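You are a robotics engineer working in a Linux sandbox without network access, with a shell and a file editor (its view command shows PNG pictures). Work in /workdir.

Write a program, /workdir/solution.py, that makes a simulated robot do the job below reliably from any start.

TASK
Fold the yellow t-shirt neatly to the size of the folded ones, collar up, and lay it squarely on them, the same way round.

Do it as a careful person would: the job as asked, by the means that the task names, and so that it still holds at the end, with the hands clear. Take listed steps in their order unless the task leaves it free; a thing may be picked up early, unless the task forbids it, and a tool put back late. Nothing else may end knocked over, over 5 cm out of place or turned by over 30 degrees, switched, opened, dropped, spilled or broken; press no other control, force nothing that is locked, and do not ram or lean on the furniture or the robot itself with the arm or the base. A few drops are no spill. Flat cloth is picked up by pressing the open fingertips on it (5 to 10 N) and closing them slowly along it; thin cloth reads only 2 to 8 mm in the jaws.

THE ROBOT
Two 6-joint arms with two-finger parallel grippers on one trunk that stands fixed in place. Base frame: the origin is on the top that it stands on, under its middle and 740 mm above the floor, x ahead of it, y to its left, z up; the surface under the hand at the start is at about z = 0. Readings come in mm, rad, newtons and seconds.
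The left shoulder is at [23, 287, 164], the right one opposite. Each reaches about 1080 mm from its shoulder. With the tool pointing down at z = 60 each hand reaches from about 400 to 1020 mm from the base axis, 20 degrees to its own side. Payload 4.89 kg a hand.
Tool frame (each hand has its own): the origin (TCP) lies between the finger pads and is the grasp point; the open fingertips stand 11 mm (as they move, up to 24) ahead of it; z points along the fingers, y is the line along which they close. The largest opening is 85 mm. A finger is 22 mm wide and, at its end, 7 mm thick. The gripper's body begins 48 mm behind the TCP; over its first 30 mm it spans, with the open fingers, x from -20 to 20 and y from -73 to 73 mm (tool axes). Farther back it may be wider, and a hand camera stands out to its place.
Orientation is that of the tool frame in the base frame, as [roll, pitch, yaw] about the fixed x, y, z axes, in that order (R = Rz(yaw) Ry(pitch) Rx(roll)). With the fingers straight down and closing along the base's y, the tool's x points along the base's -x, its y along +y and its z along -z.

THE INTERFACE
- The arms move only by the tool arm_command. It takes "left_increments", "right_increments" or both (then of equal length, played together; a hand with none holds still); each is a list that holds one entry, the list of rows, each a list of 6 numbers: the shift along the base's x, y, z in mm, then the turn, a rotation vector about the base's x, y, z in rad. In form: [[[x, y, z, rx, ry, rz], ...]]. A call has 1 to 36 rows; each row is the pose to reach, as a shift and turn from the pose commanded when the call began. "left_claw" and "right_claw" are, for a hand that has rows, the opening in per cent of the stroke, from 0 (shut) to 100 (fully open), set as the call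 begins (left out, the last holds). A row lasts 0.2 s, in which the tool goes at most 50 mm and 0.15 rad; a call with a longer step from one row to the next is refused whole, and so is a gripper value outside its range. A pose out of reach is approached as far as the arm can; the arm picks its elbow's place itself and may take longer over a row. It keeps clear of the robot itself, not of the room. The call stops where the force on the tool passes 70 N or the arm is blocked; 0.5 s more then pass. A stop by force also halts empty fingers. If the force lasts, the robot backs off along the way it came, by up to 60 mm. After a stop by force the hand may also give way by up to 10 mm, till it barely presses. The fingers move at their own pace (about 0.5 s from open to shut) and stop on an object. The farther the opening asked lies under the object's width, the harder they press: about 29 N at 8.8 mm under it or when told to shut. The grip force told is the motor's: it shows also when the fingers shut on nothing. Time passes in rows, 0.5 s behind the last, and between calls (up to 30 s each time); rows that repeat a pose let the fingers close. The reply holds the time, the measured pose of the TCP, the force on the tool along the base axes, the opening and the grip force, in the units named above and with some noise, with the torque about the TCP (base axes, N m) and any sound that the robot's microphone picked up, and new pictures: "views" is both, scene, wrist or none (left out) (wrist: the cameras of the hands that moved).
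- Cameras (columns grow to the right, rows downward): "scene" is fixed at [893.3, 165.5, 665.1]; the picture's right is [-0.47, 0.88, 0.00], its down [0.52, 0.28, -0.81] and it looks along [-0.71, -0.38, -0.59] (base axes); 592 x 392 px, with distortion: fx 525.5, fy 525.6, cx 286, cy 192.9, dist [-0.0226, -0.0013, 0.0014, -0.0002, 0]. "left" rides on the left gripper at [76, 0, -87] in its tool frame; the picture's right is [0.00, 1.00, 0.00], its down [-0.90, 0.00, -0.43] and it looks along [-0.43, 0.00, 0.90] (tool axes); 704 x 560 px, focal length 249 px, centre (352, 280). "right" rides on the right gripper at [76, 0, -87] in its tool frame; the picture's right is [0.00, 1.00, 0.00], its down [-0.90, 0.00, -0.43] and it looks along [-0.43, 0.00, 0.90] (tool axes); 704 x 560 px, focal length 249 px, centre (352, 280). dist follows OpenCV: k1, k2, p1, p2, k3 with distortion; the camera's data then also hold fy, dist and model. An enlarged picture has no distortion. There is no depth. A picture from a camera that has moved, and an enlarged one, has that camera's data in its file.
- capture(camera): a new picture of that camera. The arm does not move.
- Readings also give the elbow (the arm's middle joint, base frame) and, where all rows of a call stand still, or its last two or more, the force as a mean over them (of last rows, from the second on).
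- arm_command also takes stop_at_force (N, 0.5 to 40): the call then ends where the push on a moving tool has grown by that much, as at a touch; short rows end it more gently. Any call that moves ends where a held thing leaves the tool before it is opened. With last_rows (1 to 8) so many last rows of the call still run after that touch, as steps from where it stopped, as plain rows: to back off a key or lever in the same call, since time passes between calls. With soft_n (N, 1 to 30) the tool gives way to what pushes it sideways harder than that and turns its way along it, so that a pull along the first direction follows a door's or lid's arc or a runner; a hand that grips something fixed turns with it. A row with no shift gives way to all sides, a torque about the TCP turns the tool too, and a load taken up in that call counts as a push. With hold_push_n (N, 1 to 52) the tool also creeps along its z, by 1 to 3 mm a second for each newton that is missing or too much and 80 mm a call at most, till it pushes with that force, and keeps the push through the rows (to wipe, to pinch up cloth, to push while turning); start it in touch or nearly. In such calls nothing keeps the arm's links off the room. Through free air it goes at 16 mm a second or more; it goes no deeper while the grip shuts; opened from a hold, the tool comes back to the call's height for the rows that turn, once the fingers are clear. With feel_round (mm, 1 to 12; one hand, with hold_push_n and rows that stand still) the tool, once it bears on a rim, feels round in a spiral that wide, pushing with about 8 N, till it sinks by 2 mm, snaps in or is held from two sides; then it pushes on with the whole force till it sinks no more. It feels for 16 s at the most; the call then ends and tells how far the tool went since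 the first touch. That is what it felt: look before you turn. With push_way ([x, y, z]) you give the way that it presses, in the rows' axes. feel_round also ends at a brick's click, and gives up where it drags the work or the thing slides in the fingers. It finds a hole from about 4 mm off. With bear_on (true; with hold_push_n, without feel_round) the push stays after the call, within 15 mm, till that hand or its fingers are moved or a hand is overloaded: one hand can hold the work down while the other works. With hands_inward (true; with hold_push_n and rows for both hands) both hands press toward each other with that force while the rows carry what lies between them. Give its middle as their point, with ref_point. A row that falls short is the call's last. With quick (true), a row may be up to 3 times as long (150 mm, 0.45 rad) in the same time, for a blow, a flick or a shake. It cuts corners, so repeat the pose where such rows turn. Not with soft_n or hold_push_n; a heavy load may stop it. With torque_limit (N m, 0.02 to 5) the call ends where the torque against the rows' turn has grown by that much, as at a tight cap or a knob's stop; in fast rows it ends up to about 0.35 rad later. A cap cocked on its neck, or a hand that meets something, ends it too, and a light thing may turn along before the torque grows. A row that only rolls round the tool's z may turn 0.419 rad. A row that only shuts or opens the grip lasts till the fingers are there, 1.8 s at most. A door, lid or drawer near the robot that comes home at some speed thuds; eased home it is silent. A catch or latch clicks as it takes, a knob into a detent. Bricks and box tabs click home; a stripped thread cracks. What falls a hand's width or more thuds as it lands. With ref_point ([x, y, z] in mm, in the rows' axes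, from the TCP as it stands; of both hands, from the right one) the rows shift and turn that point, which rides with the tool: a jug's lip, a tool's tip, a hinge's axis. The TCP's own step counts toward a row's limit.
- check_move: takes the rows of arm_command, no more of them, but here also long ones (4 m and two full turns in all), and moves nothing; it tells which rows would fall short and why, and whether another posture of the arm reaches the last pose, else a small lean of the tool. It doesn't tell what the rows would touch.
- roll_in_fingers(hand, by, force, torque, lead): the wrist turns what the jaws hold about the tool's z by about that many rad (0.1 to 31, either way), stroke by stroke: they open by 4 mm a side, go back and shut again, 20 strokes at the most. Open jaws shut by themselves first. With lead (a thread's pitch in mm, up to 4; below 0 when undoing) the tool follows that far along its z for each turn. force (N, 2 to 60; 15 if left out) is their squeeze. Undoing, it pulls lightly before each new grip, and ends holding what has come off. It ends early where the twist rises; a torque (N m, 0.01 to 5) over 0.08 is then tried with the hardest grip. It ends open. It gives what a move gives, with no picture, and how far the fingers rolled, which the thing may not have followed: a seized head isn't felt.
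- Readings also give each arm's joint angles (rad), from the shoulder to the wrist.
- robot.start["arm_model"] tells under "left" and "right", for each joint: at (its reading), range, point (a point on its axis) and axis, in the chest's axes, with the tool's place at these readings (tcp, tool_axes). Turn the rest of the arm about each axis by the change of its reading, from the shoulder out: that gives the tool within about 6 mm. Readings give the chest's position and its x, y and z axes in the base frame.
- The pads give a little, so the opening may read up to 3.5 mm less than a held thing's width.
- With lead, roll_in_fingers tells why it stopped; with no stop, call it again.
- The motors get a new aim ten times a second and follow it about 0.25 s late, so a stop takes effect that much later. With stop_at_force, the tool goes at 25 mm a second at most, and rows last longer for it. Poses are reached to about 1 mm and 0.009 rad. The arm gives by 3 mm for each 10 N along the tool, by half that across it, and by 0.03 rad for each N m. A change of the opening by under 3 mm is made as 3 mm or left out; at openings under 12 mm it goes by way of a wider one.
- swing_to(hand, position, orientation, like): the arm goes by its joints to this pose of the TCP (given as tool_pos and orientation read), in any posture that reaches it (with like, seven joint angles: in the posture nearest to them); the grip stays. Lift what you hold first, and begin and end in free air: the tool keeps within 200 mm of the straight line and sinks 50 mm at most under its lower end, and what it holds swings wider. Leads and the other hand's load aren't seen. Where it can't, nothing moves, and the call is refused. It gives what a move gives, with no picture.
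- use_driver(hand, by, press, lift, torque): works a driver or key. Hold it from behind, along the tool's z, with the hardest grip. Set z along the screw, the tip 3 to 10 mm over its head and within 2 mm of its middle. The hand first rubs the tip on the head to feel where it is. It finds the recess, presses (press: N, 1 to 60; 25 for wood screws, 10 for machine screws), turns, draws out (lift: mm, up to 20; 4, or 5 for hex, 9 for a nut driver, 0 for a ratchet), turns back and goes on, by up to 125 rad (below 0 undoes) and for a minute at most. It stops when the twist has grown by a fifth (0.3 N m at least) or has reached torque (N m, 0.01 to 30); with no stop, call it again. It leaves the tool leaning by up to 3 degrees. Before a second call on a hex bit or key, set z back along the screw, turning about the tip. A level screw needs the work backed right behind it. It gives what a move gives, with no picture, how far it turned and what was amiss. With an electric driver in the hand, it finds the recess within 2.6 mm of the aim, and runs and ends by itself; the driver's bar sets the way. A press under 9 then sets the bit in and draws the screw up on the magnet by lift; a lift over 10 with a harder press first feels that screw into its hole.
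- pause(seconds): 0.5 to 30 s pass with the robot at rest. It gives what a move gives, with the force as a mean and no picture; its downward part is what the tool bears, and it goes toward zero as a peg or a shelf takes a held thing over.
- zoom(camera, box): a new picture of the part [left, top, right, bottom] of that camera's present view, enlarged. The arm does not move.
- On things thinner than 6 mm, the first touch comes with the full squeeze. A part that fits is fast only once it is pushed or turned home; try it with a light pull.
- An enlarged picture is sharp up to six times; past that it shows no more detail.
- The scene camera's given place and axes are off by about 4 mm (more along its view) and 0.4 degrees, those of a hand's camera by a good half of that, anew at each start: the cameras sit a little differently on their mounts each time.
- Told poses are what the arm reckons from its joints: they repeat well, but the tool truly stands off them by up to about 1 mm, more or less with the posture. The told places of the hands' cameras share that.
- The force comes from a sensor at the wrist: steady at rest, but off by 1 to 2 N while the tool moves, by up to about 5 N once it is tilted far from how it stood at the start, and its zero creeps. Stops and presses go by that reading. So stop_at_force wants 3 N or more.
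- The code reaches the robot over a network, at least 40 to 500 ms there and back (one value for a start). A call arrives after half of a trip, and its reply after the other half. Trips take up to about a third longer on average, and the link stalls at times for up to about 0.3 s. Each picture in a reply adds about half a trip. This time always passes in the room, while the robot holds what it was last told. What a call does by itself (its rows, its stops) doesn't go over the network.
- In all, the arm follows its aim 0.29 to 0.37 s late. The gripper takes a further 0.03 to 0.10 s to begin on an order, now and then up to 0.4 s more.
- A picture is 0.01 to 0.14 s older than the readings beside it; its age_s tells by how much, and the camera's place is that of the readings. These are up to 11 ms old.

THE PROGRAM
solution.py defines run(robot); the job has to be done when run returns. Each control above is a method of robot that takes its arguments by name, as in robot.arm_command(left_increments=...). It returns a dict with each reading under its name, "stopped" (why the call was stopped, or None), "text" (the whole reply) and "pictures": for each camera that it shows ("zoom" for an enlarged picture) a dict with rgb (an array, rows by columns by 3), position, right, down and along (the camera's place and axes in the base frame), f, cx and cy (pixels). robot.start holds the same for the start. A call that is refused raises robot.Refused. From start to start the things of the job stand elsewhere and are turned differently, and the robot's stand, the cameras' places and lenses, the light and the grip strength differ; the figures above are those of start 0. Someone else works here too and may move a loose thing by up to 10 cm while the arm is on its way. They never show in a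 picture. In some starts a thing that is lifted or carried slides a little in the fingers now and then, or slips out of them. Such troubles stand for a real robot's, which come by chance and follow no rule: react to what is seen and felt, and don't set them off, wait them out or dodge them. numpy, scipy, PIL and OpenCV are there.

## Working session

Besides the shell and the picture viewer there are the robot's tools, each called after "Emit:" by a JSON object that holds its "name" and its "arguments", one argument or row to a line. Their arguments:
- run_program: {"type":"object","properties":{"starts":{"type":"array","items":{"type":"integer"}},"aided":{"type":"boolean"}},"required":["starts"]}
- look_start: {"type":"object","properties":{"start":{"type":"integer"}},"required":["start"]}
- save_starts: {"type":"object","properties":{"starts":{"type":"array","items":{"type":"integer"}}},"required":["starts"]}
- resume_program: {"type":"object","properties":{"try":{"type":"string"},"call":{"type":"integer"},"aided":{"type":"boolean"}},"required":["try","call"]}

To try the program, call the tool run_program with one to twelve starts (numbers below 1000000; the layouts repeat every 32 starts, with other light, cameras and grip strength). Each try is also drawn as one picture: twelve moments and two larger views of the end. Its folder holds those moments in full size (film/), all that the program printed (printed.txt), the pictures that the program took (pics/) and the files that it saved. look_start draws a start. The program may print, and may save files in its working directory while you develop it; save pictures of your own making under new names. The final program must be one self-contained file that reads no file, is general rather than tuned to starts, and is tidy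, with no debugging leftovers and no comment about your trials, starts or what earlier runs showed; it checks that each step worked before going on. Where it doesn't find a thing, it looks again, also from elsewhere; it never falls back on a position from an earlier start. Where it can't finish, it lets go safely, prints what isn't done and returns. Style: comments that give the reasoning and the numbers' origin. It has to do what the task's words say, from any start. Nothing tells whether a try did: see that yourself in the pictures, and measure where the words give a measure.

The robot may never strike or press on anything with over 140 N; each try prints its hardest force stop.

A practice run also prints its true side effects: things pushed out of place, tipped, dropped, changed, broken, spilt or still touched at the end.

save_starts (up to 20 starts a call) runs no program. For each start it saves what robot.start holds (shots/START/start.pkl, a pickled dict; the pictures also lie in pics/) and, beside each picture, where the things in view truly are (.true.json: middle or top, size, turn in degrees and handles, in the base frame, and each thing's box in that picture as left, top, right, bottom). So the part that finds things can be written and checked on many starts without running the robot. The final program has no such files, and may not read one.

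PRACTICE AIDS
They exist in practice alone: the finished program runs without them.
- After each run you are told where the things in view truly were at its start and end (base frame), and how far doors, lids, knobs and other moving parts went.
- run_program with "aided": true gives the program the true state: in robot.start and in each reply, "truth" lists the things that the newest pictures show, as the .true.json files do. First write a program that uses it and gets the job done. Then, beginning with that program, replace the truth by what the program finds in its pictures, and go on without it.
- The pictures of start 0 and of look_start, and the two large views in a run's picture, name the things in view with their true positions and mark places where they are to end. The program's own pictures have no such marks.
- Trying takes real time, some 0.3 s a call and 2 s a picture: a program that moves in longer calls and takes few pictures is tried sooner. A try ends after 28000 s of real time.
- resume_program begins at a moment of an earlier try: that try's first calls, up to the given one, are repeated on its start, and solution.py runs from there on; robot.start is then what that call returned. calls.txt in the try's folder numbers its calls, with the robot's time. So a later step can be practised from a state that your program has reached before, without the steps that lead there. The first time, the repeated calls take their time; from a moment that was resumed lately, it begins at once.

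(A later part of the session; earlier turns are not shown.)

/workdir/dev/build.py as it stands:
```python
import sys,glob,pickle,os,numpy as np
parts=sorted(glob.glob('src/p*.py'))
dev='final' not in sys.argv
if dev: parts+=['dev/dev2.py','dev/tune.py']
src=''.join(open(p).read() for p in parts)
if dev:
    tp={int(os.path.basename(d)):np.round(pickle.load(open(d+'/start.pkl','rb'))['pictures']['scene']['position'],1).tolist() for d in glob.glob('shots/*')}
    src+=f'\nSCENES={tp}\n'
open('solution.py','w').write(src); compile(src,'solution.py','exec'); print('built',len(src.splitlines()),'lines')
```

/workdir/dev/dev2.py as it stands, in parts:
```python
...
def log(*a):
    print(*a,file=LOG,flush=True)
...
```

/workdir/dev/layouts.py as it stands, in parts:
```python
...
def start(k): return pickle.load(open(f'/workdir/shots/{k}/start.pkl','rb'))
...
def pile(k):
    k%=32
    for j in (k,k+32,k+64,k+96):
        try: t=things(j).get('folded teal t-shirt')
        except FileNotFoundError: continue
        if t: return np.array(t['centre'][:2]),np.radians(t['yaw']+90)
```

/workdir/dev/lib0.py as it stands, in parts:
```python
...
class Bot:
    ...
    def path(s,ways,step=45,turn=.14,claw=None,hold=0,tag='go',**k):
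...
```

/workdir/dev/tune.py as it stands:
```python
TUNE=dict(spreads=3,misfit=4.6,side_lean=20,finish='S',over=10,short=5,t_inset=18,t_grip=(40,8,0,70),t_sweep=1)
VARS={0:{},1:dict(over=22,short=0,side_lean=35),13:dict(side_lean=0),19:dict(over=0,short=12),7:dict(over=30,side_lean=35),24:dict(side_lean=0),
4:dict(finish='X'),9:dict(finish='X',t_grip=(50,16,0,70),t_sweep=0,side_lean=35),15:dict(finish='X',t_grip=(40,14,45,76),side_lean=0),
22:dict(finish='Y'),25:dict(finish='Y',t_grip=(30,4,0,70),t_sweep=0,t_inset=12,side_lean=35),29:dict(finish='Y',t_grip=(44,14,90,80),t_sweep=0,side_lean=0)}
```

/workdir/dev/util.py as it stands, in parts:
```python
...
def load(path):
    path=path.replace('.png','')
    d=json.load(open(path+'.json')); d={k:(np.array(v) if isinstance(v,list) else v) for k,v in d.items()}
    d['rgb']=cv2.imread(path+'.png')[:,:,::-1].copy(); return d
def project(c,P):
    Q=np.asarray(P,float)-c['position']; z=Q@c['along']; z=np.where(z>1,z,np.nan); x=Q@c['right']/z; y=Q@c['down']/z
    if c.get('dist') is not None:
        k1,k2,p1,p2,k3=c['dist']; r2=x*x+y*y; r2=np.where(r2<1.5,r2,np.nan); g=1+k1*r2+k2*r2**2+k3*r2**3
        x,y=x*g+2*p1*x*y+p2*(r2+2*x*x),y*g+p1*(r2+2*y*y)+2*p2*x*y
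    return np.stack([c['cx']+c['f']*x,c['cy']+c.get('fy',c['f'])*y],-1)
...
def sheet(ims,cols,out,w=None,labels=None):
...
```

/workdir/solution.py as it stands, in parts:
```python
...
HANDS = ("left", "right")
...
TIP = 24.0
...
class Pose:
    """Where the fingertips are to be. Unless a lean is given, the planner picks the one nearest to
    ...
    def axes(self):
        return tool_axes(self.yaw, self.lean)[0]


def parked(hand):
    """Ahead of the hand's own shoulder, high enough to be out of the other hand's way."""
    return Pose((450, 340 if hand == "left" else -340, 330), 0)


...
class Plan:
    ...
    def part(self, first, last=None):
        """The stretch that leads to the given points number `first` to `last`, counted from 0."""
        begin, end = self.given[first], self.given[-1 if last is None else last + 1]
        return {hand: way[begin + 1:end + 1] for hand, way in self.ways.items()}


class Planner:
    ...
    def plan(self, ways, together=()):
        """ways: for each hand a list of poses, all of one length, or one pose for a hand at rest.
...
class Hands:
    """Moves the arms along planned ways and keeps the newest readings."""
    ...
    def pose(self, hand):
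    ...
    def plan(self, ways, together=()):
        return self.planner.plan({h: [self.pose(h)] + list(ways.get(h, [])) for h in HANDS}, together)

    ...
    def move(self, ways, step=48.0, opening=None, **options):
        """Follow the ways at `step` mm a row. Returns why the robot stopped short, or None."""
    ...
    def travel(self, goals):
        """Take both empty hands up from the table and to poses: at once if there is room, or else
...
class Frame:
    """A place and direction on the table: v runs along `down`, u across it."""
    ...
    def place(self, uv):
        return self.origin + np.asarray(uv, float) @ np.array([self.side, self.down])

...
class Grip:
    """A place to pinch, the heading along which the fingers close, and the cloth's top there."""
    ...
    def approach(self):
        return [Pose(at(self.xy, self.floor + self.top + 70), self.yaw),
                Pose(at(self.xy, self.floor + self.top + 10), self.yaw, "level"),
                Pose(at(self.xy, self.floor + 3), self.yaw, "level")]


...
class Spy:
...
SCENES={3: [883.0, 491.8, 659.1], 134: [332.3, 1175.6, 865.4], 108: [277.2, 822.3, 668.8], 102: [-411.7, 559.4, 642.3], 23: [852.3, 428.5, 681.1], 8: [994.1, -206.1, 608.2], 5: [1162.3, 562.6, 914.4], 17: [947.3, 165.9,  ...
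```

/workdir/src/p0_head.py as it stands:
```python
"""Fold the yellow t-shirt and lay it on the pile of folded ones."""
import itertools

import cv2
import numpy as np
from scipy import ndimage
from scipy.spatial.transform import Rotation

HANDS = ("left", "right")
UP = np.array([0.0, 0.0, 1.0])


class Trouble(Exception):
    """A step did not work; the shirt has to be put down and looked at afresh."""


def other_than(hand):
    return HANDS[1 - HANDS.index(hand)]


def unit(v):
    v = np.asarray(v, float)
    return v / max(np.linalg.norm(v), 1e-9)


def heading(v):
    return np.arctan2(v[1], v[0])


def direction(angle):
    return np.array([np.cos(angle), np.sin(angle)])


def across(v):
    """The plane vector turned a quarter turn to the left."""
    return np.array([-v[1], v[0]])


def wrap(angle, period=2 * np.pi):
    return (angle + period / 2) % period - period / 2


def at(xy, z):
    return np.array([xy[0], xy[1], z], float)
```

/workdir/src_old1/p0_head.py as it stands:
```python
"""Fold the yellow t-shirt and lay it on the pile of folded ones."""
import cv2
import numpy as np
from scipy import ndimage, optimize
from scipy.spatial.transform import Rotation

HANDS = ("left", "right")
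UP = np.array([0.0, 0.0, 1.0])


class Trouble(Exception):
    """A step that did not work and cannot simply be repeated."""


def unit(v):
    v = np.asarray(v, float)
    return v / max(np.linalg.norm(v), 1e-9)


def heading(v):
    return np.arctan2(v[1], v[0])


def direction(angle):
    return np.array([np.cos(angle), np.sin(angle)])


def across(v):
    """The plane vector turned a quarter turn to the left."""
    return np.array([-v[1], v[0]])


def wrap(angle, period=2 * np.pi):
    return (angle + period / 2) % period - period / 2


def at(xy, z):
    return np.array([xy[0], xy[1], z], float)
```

View /workdir/tmp/a.png

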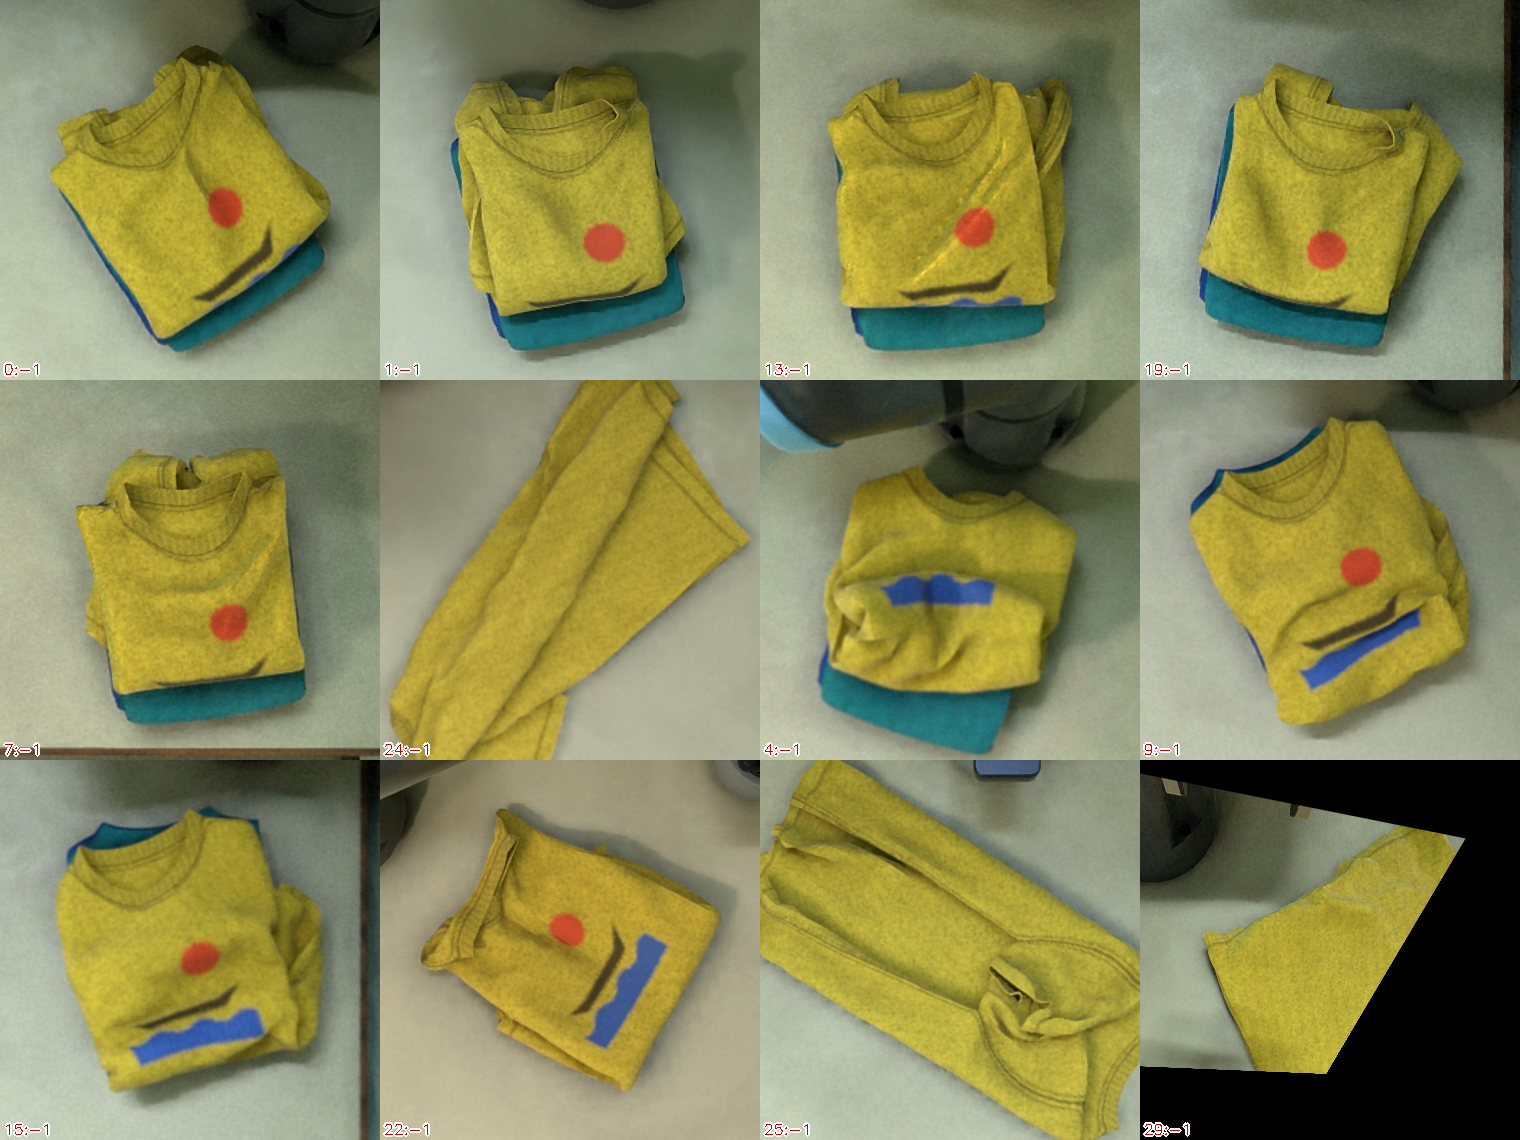

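```bash
cd /workdir && python3 dev/mont.py 015 0,1,13,19,7,24,4,9,15,22,25,29 4,5,6,7 w=200 cols=8; for k in 0 1 13 19 7 24 4 9 15 22 25 29; do echo "== $k"; grep -h '^@' runs/015_start$k/log.txt | grep -E 'spread|neck|strip|result' | tail -n +2 | sed 's/ cpu=.*//; s/^@ //; s/ at=.*angle/ a/' | tr '\n' ';' | cut -c1-420; echo; done
```

```text
== 0
spread area=115928.0 misfit=0.8 print=0.0 a=222.7;spread area=134732.0 misfit=1.1 print=0.0 a=226.8;neck misfit=1.0 shift=[0, 1];neck misfit=1.2 shift=[0, 0];strip length=426.6 widths=[[-85, 99], [-87, 97], [-93, 98], [-99, 101]];result off=[6, -13, 21, -29] fill=0.9 print=748.0;

== 1
spread area=113972.0 misfit=2.1 print=0.0 a=225.3;spread area=140008.0 misfit=0.9 print=0.0 a=255.3;neck misfit=1.6 shift=[-12, 4];neck misfit=1.0 shift=[-8, -4];strip length=425.9 widths=[[-86, 80], [-92, 73], [-95, 74], [-104, 74]];result off=[-2, -23, 5, -37] fill=0.8 print=824.0;

== 13
spread area=116520.0 misfit=1.2 print=0.0 a=222.7;spread area=141148.0 misfit=0.8 print=0.0 a=222.3;neck misfit=0.8 shift=[2, 1];neck misfit=0.8 shift=[-8, 3];strip length=427.9 widths=[[-76, 94], [-85, 95], [-90, 100], [-93, 98]];result off=[1, -22, 30, -38] fill=0.8 print=824.0;

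== 19
spread area=110372.0 misfit=1.0 print=0.0 a=225.2;spread area=135740.0 misfit=1.5 print=0.0 a=241.3;neck misfit=1.2 shift=[6, 3];neck misfit=0.9 shift=[-4, -1];strip length=420.4 widths=[[-88, 88], [-90, 87], [-91, 89], [-103, 90]];result off=[2, -19, 31, -38] fill=0.8 print=796.0;

== 7
spread area=111928.0 misfit=1.5 print=0.0 a=220.7;spread area=136768.0 misfit=0.9 print=0.0 a=148.9;neck misfit=1.2 shift=[4, 2];neck misfit=1.2 shift=[0, 0];strip length=426.0 widths=[[-90, 94], [-92, 93], [-96, 89], [-99, 73]];result off=[-6, -23, -3, -38] fill=0.9 print=760.0;

== 24
spread area=111228.0 misfit=7.0 print=0.0 a=89.9;spread area=97480.0 misfit=6.6 print=0.0 a=109.2;

== 4
spread area=110136.0 misfit=1.2 print=0.0 a=219.3;spread area=132244.0 misfit=0.9 print=0.0 a=108.6;neck misfit=1.3 shift=[0, -1];neck misfit=1.4 shift=[0, 0];strip length=418.6 widths=[[-92, 90], [-96, 86], [-100, 85], [-103, 84]];result off=[-12, -45, 12, -42] fill=0.8 print=1836.0;

== 9
spread area=112016.0 misfit=1.0 print=0.0 a=220.5;spread area=132988.0 misfit=0.8 print=0.0 a=204.6;neck misfit=0.8 shift=[-20, -1];neck misfit=0.9 shift=[-2, 0];strip length=422.0 widths=[[-83, 93], [-86, 89], [-89, 87], [-94, 79]];result off=[-1, 4, 24, 24] fill=0.9 print=2436.0;

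== 15
spread area=109648.0 misfit=1.1 print=0.0 a=222.5;spread area=134140.0 misfit=1.9 print=0.0 a=241.8;neck misfit=0.8 shift=[4, 0];neck misfit=0.7 shift=[-4, 1];strip length=421.0 widths=[[-79, 88], [-85, 84], [-90, 85], [-103, 92]];result off=[-13, 8, 32, 14] fill=0.8 print=2820.0;

== 22
spread area=109732.0 misfit=1.2 print=0.0 a=222.8;spread area=137612.0 misfit=1.2 print=0.0 a=237.0;neck misfit=1.0 shift=[2, 2];neck misfit=1.0 shift=[0, 0];strip length=429.2 widths=[[-91, 86], [-91, 85], [-96, 87], [-99, 93]];

== 25
spread area=110364.0 misfit=1.0 print=0.0 a=223.0;spread area=136872.0 misfit=2.4 print=0.0 a=238.9;neck misfit=1.6 shift=[0, 1];neck misfit=1.6 shift=[2, 0];strip length=426.5 widths=[[-104, 89], [-105, 87], [-106, 91], [-108, 89]];trouble why=the strip cannot be taken;

== 29
spread area=115460.0 misfit=1.0 print=0.0 a=223.3;spread area=136240.0 misfit=1.7 print=0.0 a=208.9;
```

View /workdir/tmp/a.png

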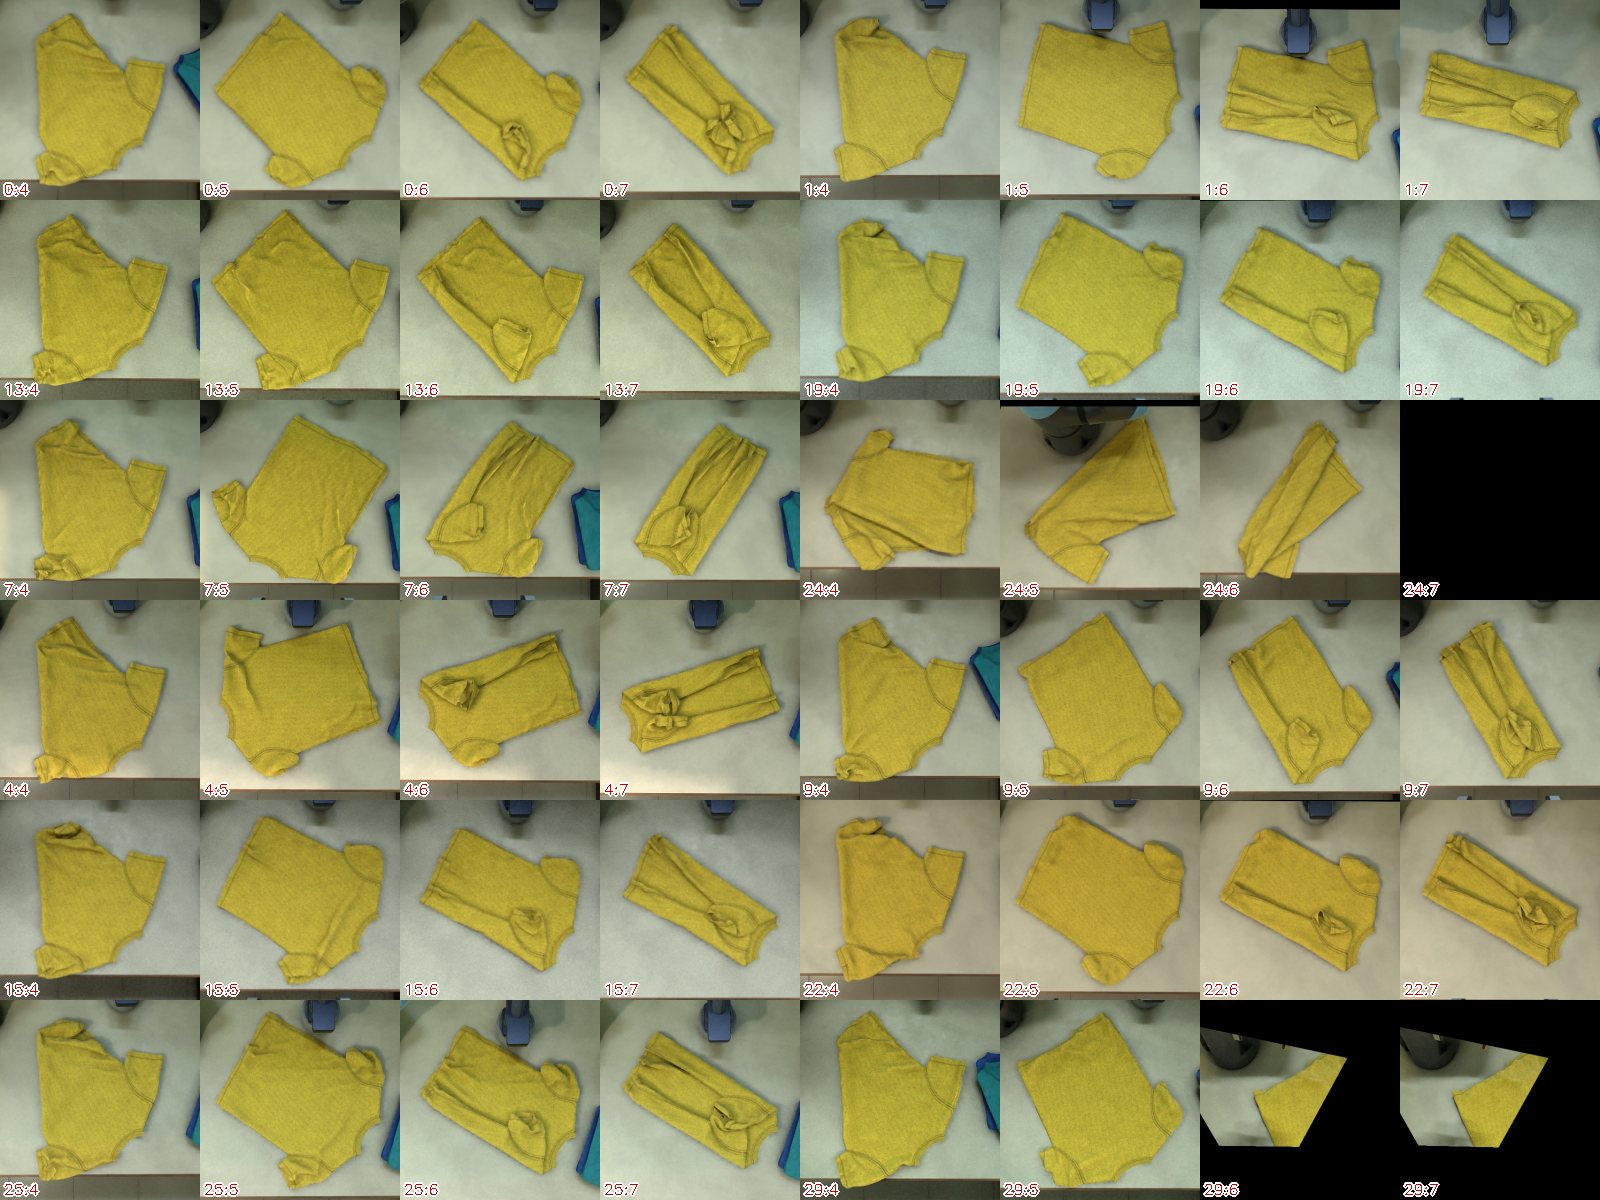

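```bash
cd /workdir && sed -n '12,26p' runs/015_start24/log.txt | cut -c1-230; echo; grep -n -B3 -A14 '@ side' runs/015_start29/log.txt | cut -c1-200 | head -30; echo; tail -14 runs/015_start22/log.txt | cut -c1-260; echo; tail -16 runs/015_start0/log.txt | cut -c1-200
```

```text
  #9 arm_ 7r {'claw': 47} real 3/42 t 17.7 | l [451, 337, 354] F[0, 0, 0] o39.9 | r [280, -80, 524] F[1, 0, -1] o39.9 
  #10 zoom 0r {'camera': 'right'} real 1/43 t None 
@ spread area=34292.0 misfit=237.5 print=0.0 at=[537, 170] angle=55.3 cpu=5
  #11 arm_ 3r {'claw': 47} real 2/46 t 20.3 | l [449, 336, 353] F[-1, -1, 0] o39.9 | r [285, -166, 524] F[1, 0, -1] o39.9 
  #12 zoom 0r {'camera': 'right'} real 2/48 t None 
  #13 arm_ 5r {'claw': 47} real 4/52 t 23.0 | l [450, 337, 354] F[0, 0, 1] o39.9 | r [285, -7, 524] F[0, 0, -1] o39.9 
  #14 zoom 0r {'camera': 'right'} real 1/53 t None 
@ tips tips=[[268, -214], [328, -98], [290, -12], [180, 18], [102, -4]] high=[39, 22, 32, 37, 27] pair=(1, 4) cpu=6
@ lay cost=1.1 angle=60.0 at=[247, -270] cpu=36
  #15 arm_ 25r {'claw': 35} real 40/144 t 59.6 | l [126, -4, 64] F[2, 1, 1] o30.0 | r [263, -199, 64] F[0, -1, 0] o30.0 
  #16 arm_ 7r {} real 32/176 t 62.1 | l [124, -4, 29] F[1, 1, 5] o30.0 | r [263, -200, 28] F[0, 0, 2] o30.0 
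  #17 arm_ 1r {'hold_push_n': 7, 'claw': 0} real 120/296 t 68.1 | l [124, -5, 30] F[1, 0, 8] o4.8 | r [263, -200, 28] F[0, 1, 7] o4.0 
  #18 arm_ 16r {} real 71/368 t 72.5 | l [338, 111, 400] F[-1, 0, 1] o4.0 | r [537, -8, 402] F[0, -1, -1] o3.6 
  #19 arm_ 16r {'stop_at_force': 3} real 21/389 t 74.6 | l [327, 117, 400] F[0, -1, 1] o4.0 | r [551, -16, 400] F[-2, 0, -1] o3.6 stopped in row 5 (left hand): the force on the tool changed by as much as was asked; the commanded p
  #20 arm_ 19r {} real 60/450 t 79.6 | l [133, -205, 34] F[0, 0, 0] o4.0 | r [360, -322, 32] F[0, 2, 1] o3.6 

39-  #31 arm_ 22r {'claw': 47} real 16/781 t 84.8 | l [450, 337, 354] F[0, 0, 0] o40.3 | r [378, -148, 524] F[0, 0, 0] o40.3 
40-  #32 zoom 0r {'camera': 'right'} real 2/783 t None 
41-@ spread area=136240.0 misfit=1.7 print=0.0 at=[510, -34] angle=208.9 cpu=12
42:@ side side=1 spots=[[196, 138], [135, 406]] cpu=12
43-@ plan gap=18.1 cost=0.4 yaw=[[29, 29], [209, 209]] end=[[391, -103, 15], [184, -285, 15]] lean=[[0, 0], [0, 24]] cpu=13
44-  #33 arm_ 36r {'claw': 31} real 9/792 t 92.7 | l [478, -189, 136] F[0, 0, 0] o26.5 | r [249, -313, 163] F[0, 1, 1] o26.5 
45-  #34 arm_ 24r {} real 2/795 t 93.7 | l [479, -192, 132] F[0, 0, 0] o26.5 | r [249, -312, 162] F[0, 1, 1] o26.5 
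46-  #35 arm_ 1r {'hold_push_n': 7, 'claw': 0} real 2/796 t 95.0 | l [479, -192, 132] F[0, 0, 0] o0.0 | r [249, -312, 162] F[0, 0, 0] o0.0 
47-  #36 arm_ 1r {'claw': 31} real 2/798 t 96.5 | l [479, -192, 132] F[0, 1, 0] o26.0 | r [249, -312, 162] F[0, 0, 0] o26.0 
48-  #37 arm_ 31r {'claw': 47} real 2/801 t 97.8 | l [478, -192, 162] F[0, 0, 0] o40.0 | r [249, -312, 162] F[0, 0, 0] o40.0 
49-  #38 zoom 0r {'camera': 'right'} real 2/802 t None 
50-  #39 arm_ 31r {'claw': 47} real 3/805 t 99.9 | l [478, -192, 183] F[0, 0, -1] o40.0 | r [249, -311, 164] F[0, 0, 0] o40.0 
51-  #40 zoom 0r {'camera': 'right'} real 1/807 t None 
52-  #41 arm_ 31r {'claw': 47} real 2/810 t 101.9 | l [478, -192, 196] F[0, 0, 0] o40.0 | r [249, -310, 165] F[0, 0, 0] o40.0 
53-  #42 zoom 0r {'camera': 'right'} real 1/811 t None 
54-  #43 arm_ 31r {'claw': 47} real 3/814 t 103.8 | l [478, -192, 205] F[0, 0, -1] o40.0 | r [249, -309, 166] F[0, 0, 0] o40.0 
55-  #44 zoom 0r {'camera': 'right'} real 2/816 t None 
56-@ trouble why=a shirt cannot be seen whole cpu=14

  #52 arm_ 1r {'hold_push_n': 7, 'claw': 0} real 22/1054 t 130.7 | l [315, 153, 28] F[0, 0, 8] o3.6 | r [447, 79, 28] F[-1, 0, 8] o2.1 
  #53 arm_ 22r {} real 77/1131 t 135.9 | l [107, -206, 37] F[2, -1, 2] o3.1 | r [227, -294, 44] F[-1, 0, 1] o2.1 
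  #54 arm_ 1r {'claw': 31} real 23/1154 t 137.1 | l [107, -206, 38] F[1, -1, 4] o26.0 | r [227, -294, 44] F[-1, 0, 1] o26.0 
  #55 arm_ 3r {} real 23/1177 t 138.5 | l [91, -232, 43] F[2, 0, 1] o26.5 | r [208, -316, 49] F[0, 0, 1] o26.0 
  #56 arm_ 36r {'claw': 47} real 46/1224 t 145.2 | l [94, -231, 148] F[2, -1, 2] o40.3 | r [433, -321, 337] F[1, 1, 0] o40.0 
  #57 arm_ 18r {'claw': 47} real 6/1231 t 149.5 | l [179, 18, 398] F[1, -1, 2] o40.3 | r [433, -322, 336] F[0, 1, 2] o40.0 
  #58 zoom 0r {'camera': 'left'} real 1/1232 t None 
  #59 arm_ 23r {'claw': 47} real 3/1235 t 151.8 | l [192, 17, 399] F[1, -1, 2] o40.3 | r [432, -323, 338] F[-1, 0, 2] o40.0 stopped in row 3 (left hand): the arm was blocked (upper arm on something outside); the commanded pose is now the measured one
@ trouble why=a move went wrong: stopped in row 3 (left hand): the arm was blocked (upper arm on something outside); the commanded pose is now the measured one cpu=18
  #60 arm_ 1r {'claw': 47} real 1/1236 t 152.8 | l [192, 17, 399] F[1, -1, 2] o40.3 | r [432, -323, 338] F[-1, 1, 2] o40.0 
  #61 arm_ 23r {'claw': 47} real 7/1243 t 158.4 | l [450, 340, 354] F[0, -1, 0] o40.3 | r [343, -49, 524] F[-1, 0, 1] o40.0 
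  #62 zoom 0r {'camera': 'right'} real 1/1244 t None 
  #63 arm_ 5r {'claw': 47} real 3/1247 t 160.6 | l [450, 340, 353] F[0, -1, 0] o40.3 | r [262, -184, 523] F[-1, 0, 0] o40.0 
  #64 zoom 0r {'camera': 'right'} real 1/1248 t None 

@ strip length=426.6 widths=[[-85, 99], [-87, 97], [-93, 98], [-99, 101]] cpu=13
  #49 arm_ 9r {'claw': 47} real 4/1124 t 142.5 | l [344, 292, 524] F[1, 1, 1] o40.6 | r [450, -340, 354] F[0, 0, 0] o40.6 
  #50 zoom 0r {'camera': 'left'} real 2/1126 t None 
@ plan gap=17.0 cost=1.1 yaw=[[-43, -59], [-43, -59]] end=[[168, 314, 66], [249, 185, 66]] lean=[[20, 35], [35, -20]] cpu=14
  #51 arm_ 12r {'claw': 38} real 6/1132 t 147.6 | l [382, 73, 60] F[0, 0, 1] o32.0 | r [497, -33, 60] F[0, 0, 0] o32.4 
  #52 arm_ 6r {'stop_at_force': 5} real 19/1151 t 150.0 | l [383, 73, 28] F[0, 0, 5] o32.4 | r [497, -34, 29] F[0, 1, 2] o32.4 
  #53 arm_ 3r {'hold_push_n': 8} real 22/1173 t 151.7 | l [383, 73, 27] F[-1, 1, 6] o32.4 | r [497, -34, 28] F[0, 1, 8] o32.4 
  #54 arm_ 1r {'hold_push_n': 7, 'claw': 0} real 20/1193 t 153.1 | l [383, 72, 28] F[-1, 0, 8] o2.3 | r [498, -34, 29] F[1, 0, 8] o2.7 
  #55 arm_ 25r {'views': 'scene'} real 70/1263 t 159.3 | l [167, 307, 483] F[0, 3, 0] o2.3 | r [236, 168, 485] F[-1, 1, 0] o2.7 
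  #56 arm_ 14r {'views': 'scene'} real 39/1302 t 163.3 | l [358, 413, 248] F[0, 5, -1] o2.3 | r [422, 277, 252] F[-1, 0, 1] o2.7 
  #57 arm_ 12r {'views': 'scene'} real 41/1343 t 166.9 | l [182, 306, 85] F[1, 4, 1] o2.3 | r [241, 172, 84] F[-1, 2, 1] o2.7 
  #58 arm_ 1r {'claw': 31} real 25/1368 t 168.6 | l [182, 307, 85] F[0, 4, 0] o26.1 | r [241, 172, 84] F[-1, 1, 1] o25.7 
  #59 arm_ 3r {} real 22/1391 t 170.2 | l [156, 290, 91] F[0, 5, -1] o26.5 | r [216, 156, 90] F[-1, 1, 1] o25.7 
  #60 arm_ 21r {'claw': 47} real 30/1421 t 175.8 | l [344, 292, 524] F[0, 2, 1] o40.6 | r [450, -340, 354] F[0, 0, -1] o39.8 
  #61 zoom 0r {'camera': 'left'} real 2/1423 t None 
@ result off=[6, -13, 21, -29] fill=0.9 print=748.0 cpu=15
```

```bash
cd /workdir && cat > dev/scenes.py <<'E'
import sys; sys.path.insert(0,'dev')
from util import *
import layouts as LY
run=sys.argv[1]; ks=sys.argv[2].split(','); n=int(sys.argv[3]); w=int(sys.argv[4]) if len(sys.argv)>4 else 260; ims=[];lab=[]
for k in ks:
    ps=sorted(glob.glob(f'runs/{run}_start{k}/pics/*scene.png'))[-n:]
    l=[l for l in open(f'runs/{run.split("+")[0]}_start{k}/log.txt') if l.startswith('@ room')]
    pc=eval(l[0].split('pile=')[1].split(' angle')[0]) if l else LY.pile(int(k))[0]
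    for p in ps:
        c=load(p); P=np.r_[pc,190.]; uv=project(c,P[None])[0]; r=int(250*c['f']/np.linalg.norm(P-c['position']))
        im=cv2.getRectSubPix(c['rgb'],(2*r,2*r),tuple(map(float,uv))); im=cv2.resize(im,(w,w),interpolation=cv2.INTER_CUBIC)
        ims.append(np.clip(im*(220/max(np.percentile(im,97),1)),0,255).astype(np.uint8)); lab.append(k)
sheet(ims,6 if n in(1,2,3,6) else n,'tmp/a.png',labels=lab)
E
python3 dev/scenes.py 015 0,1,13,19,7 3
```

```text
(no output)
```

View /workdir/tmp/a.png

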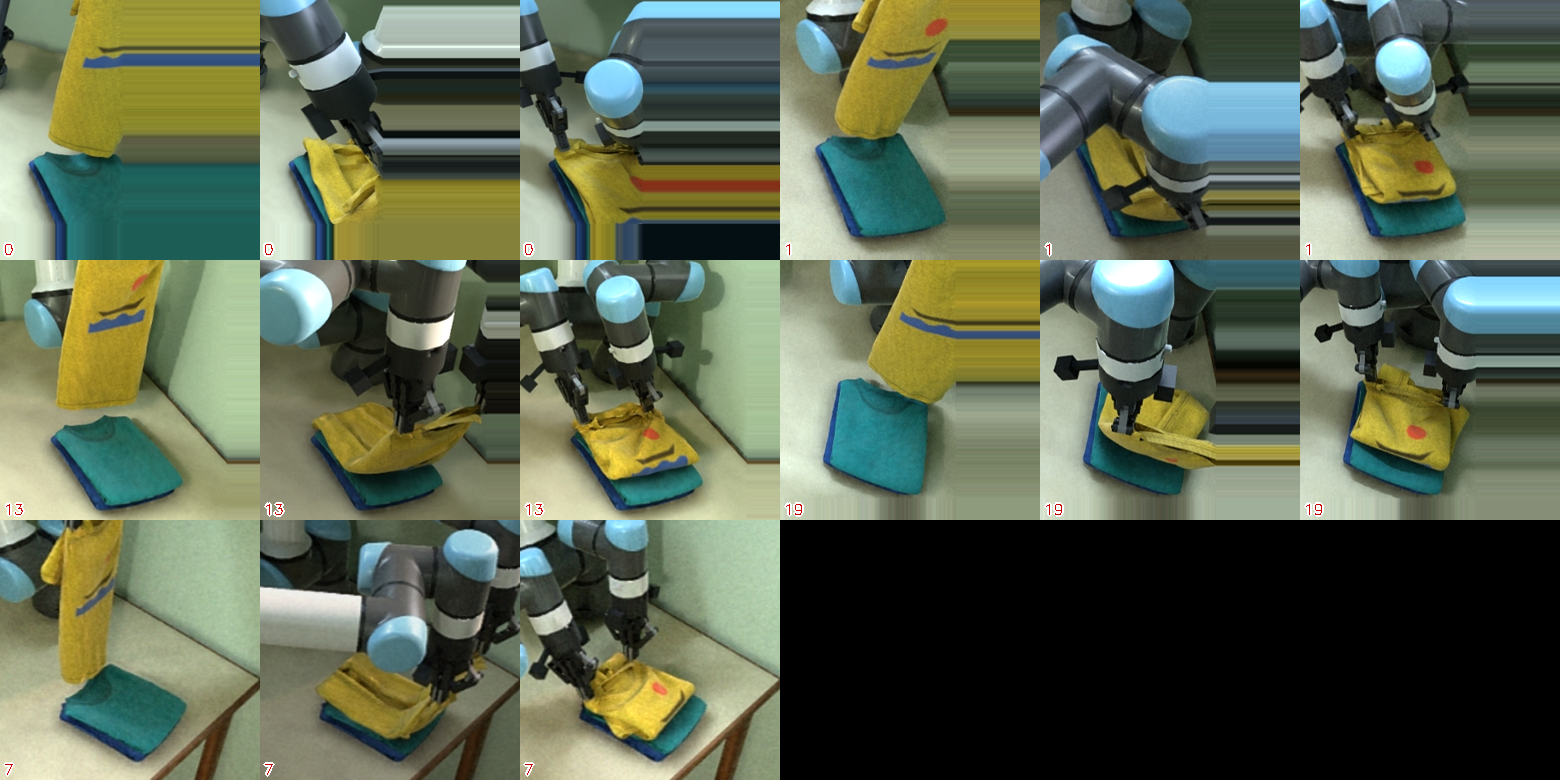

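```bash
cd /workdir && python3 dev/mont.py 015 0,19,13,22 4,5,7 w=440 half=270 cols=3
```

```text
(no output)
```

View /workdir/tmp/a.png

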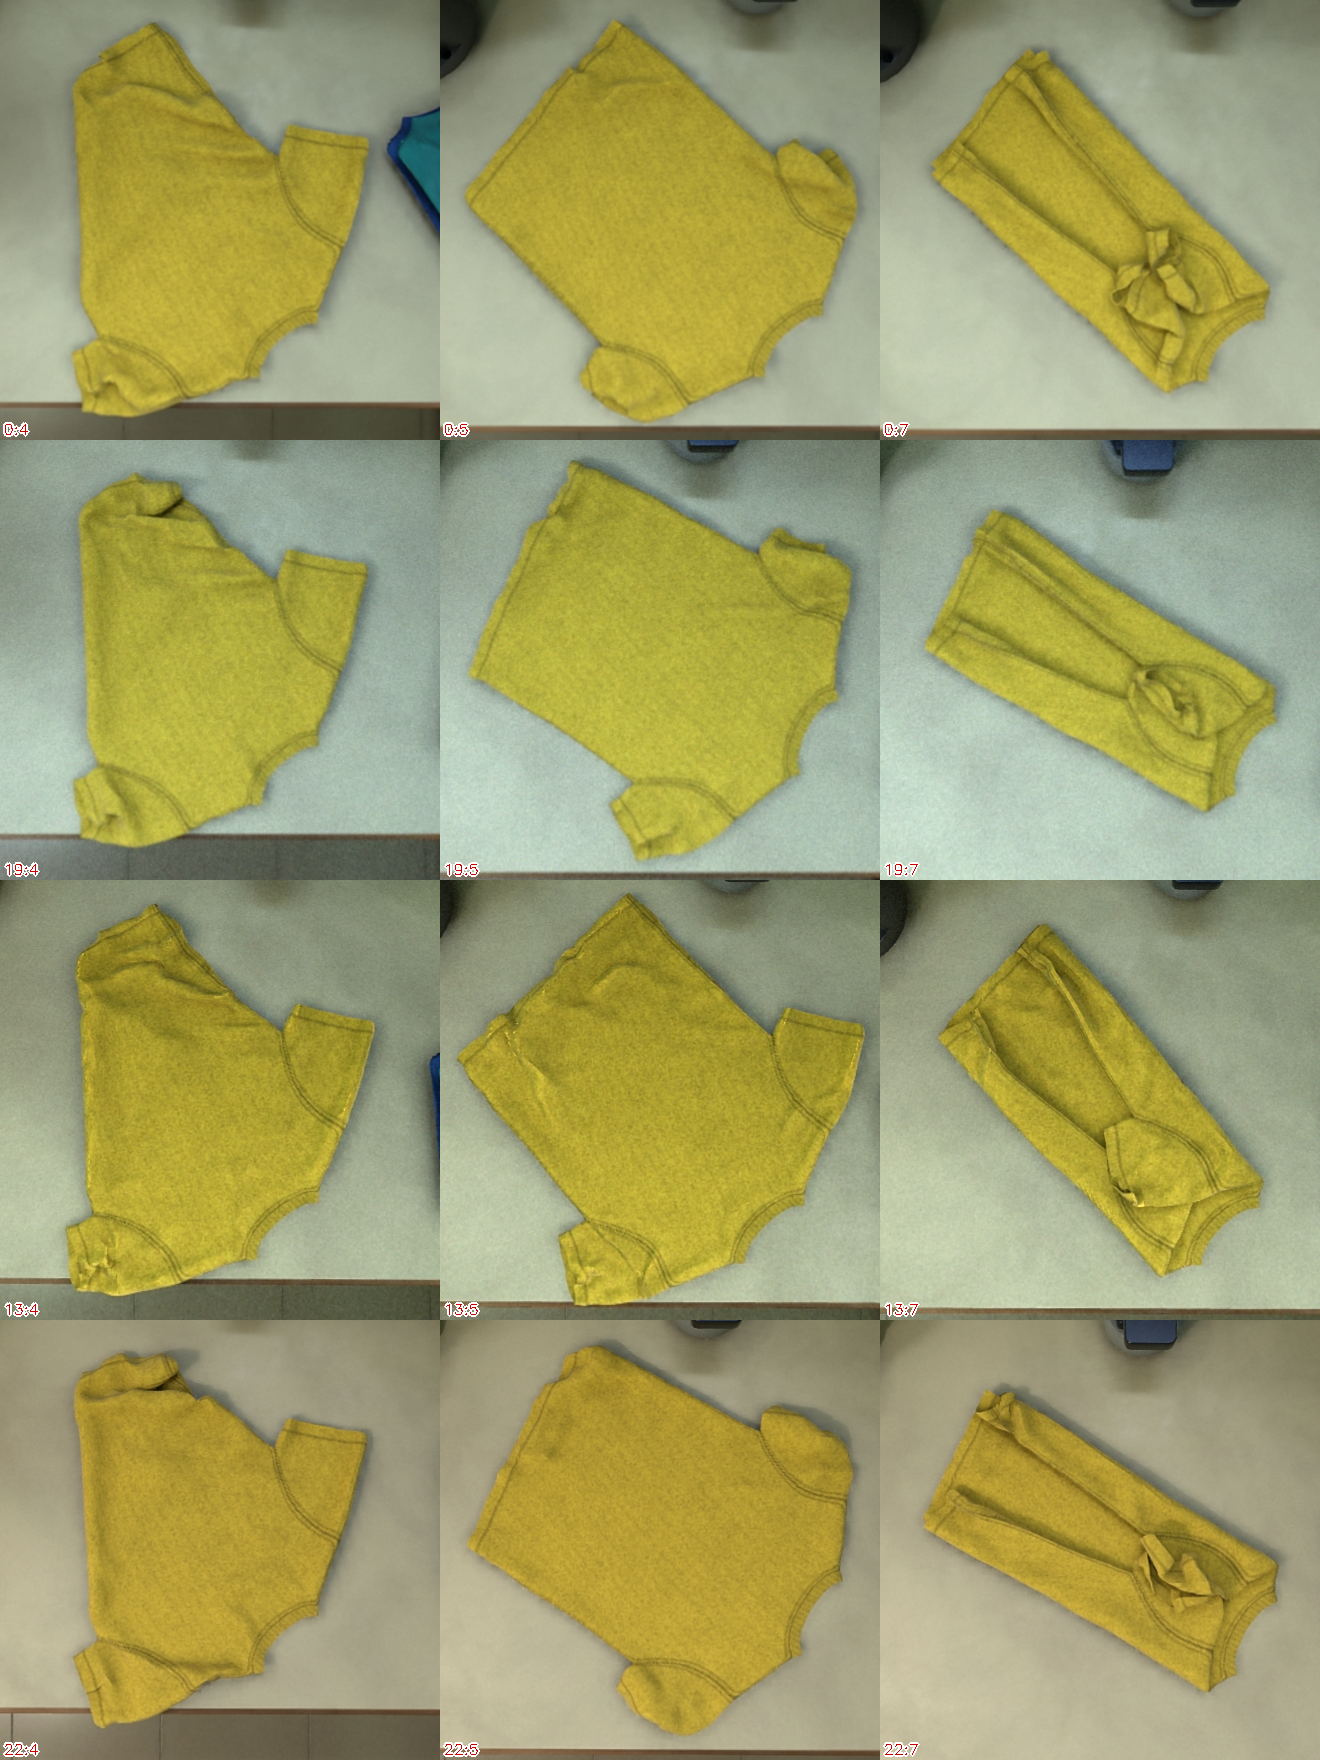

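```bash
cd /workdir && ls runs/015_start1/film | head -20; python3 - <<'E'
import sys; sys.path.insert(0,'dev')
from util import *
im=cv2.imread('runs/015_start1/film.png'); print(im.shape)
ims=[]
for k in (0,1,7,19):
    im=cv2.imread(f'runs/015_start{k}/film.png')[:,:,::-1]; H=im.shape[0]; ims.append(im[int(H*.62):])
sheet(ims,1,'tmp/a.png',w=1000)
E
```

```text
00_0s.png
01_13s.png
02_49s.png
03_65s.png
04_78s.png
05_91s.png
06_109s.png
07_121s.png
08_135s.png
09_153s.png
10_171s.png
11_181s.png
(1000, 1280, 3)
```

View /workdir/tmp/a.png

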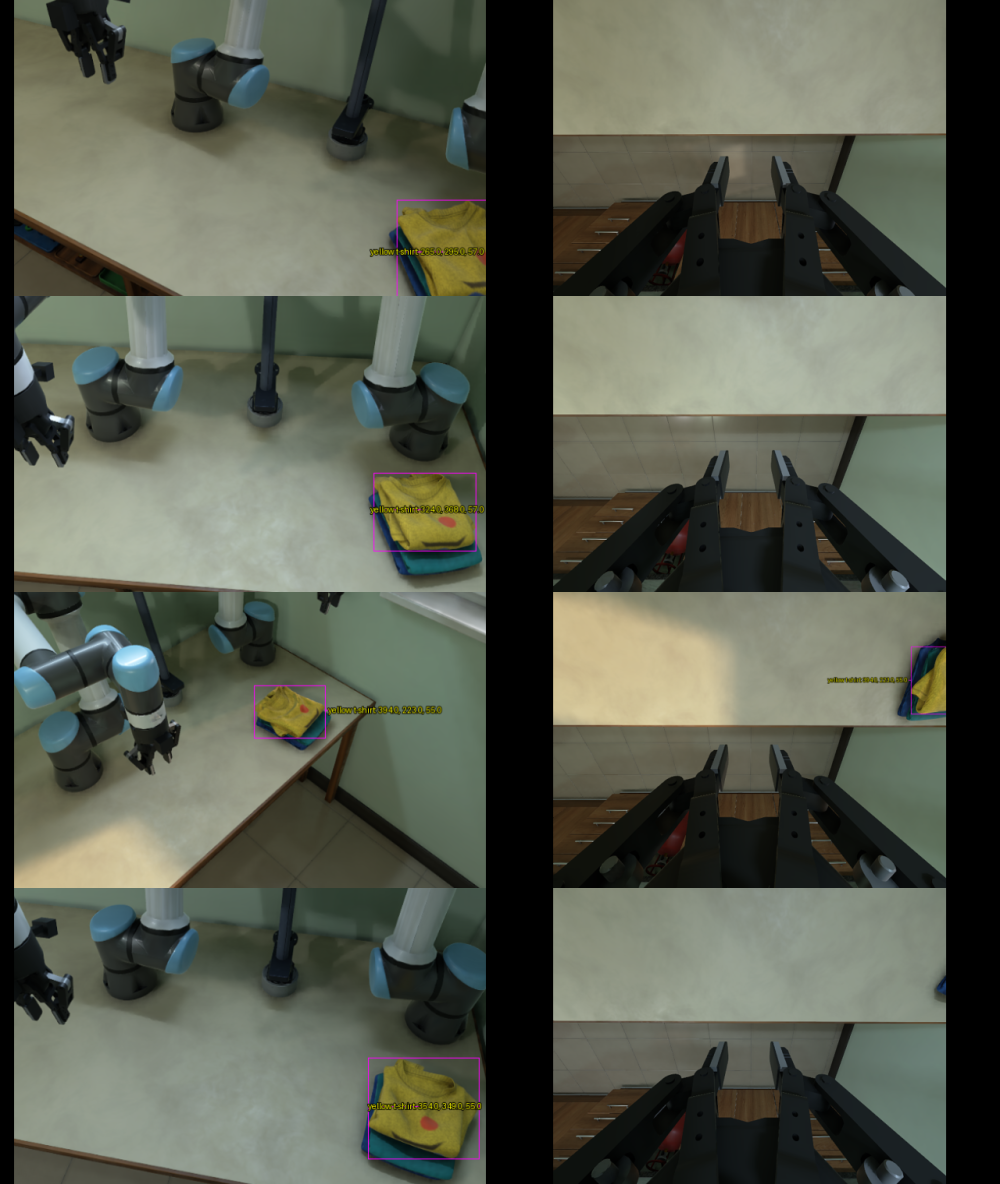

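```bash
cd /workdir && ls runs/015_start29; grep -n -E '^ *(33|34|37)\b' runs/015_start29/calls.txt | cut -c1-600; grep -n -E '^ *(56|57|59)\b' runs/015_start22/calls.txt | cut -c1-600; cat runs/015_start22/pics/$(ls runs/015_start22/pics | grep 058 | grep json); grep '@ room' runs/015_start22/log.txt; grep -n '@ plan' runs/015_start22/log.txt | tail -1
```

```text
calls.txt
film
film.png
log.txt
pics
printed.txt
solution.py
33:33 92.7 s arm_command
34:34 93.7 s arm_command
37:37 97.8 s arm_command
56:56 145.2 s arm_command
57:57 149.5 s arm_command
59:59 151.8 s arm_command
@ room table=[[-220, -900], [558, 632]] pile=[312, 347] angle=3.8 size=[186, 226] cpu=2
67:@ plan gap=16.6 cost=1.4 yaw=[[-31, -31], [149, 149]] end=[[92, -216, 24], [219, -299, 24]] lean=[[-25, 43], [-12, 21]] cpu=15cat: runs/015_start22/pics/: Is a directory
```

```bash
cd /workdir && python3 - <<'E'
import sys; sys.path.insert(0,'dev')
from util import *
ims=[cv2.imread(sorted(glob.glob(f'runs/015_start{k}/film/*.png'))[i])[:,:,::-1] for k,i in ((29,-3),(29,-1),(22,-2))]
print(sorted(glob.glob('runs/015_start22/film/*.png'))[-3:],sorted(glob.glob('runs/015_start29/film/*.png'))[-4:])
sheet(ims,3,'tmp/a.png',w=520)
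E
```

```text
['runs/015_start22/film/09_125s.png', 'runs/015_start22/film/10_145s.png', 'runs/015_start22/film/11_161s.png'] ['runs/015_start29/film/08_85s.png', 'runs/015_start29/film/09_98s.png', 'runs/015_start29/film/10_104s.png', 'runs/015_start29/film/11_113s.png']
```

View /workdir/tmp/a.png

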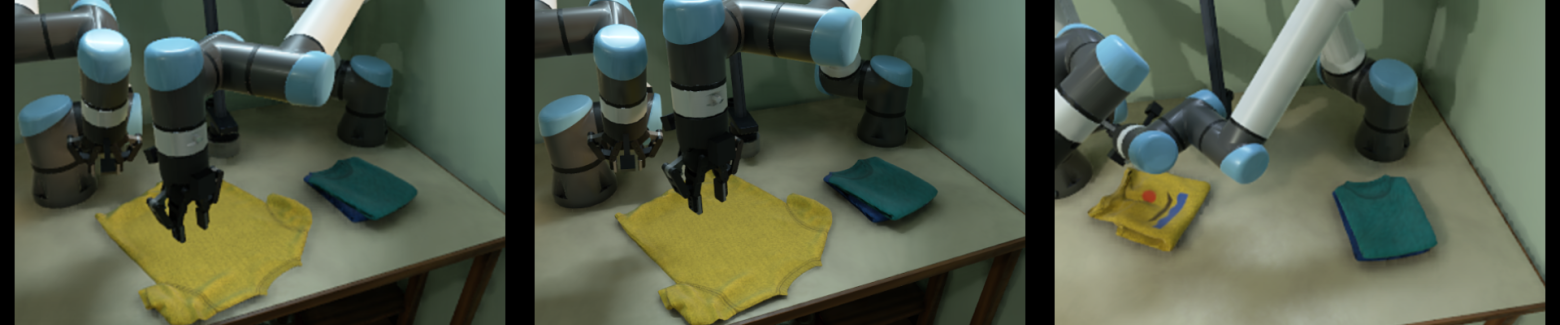

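```bash
cd /workdir && cat > dev/e7.py <<'E'
def run(robot):
    k=min(SCENES,key=lambda k:np.linalg.norm(np.subtract(SCENES[k],robot.start['pictures']['scene']['position'])))
    R=Spy(robot); H=Hands(R,np.array([[-220,-900],[2000,525 if k==29 else 632.]]))
    rad=np.radians
    if k==29:
        H.travel({'left':parked('left'),'right':Pose((378,-148,500),0)})
        F=Frame((510,-34),rad(208.9))
        gs=[Grip(F.place(uv),F.angle+np.pi/2,8) for uv in ((196,138),(135,406))]
        ways={h:[Pose(p.tip,y,p.lean) for p in g.approach()[:2]] for h,g,y in zip(HANDS,gs,(rad(29),rad(209)))}
        p=H.plan(ways); log('gap',p.gap,[(np.round(q.tip),round(np.degrees(q.yaw)),np.degrees(q.lean).round()) for q in p.ways['right']])
        rows={}
        for h,w in p.ways.items():
            a=w[0]; rows[h+'_increments']=[[np.r_[(q.tip-TIP*q.axes()[:,2])-(a.tip-TIP*a.axes()[:,2]),Rotation.from_matrix(q.axes()@a.axes().T).as_rotvec()].tolist() for q in w[1:]]]
        r=robot.check_move(**rows); log('CHECK',{a:b for a,b in r.items()})
        H.move(p.part(0)); log(H.reply['text']); log(H.pose('right').tip,np.degrees(H.pose('right').yaw),np.degrees(H.pose('right').lean))
        H.move({'right':[Pose((378,-148,500),0)]}); log(H.reply['text'])
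    else:
        H.travel({'left':parked('left'),'right':parked('right')})
        H.move({'left':[Pose((94,-231,124),rad(-31))]}); log(H.reply['text'])
        p=H.plan({'left':[Pose((376,347,500),0)]}); log('gap',p.gap,[(np.round(q.tip),round(np.degrees(q.yaw)),np.degrees(q.lean).round()) for q in p.ways['left']])
        H.move(p.part(0)); log(H.reply['text']); log(H.pose('left').tip,np.degrees(H.pose('left').yaw),np.degrees(H.pose('left').lean))
E
python3 dev/build.py && cat dev/e7.py >> solution.py
```

```text
built 1319 lines
```

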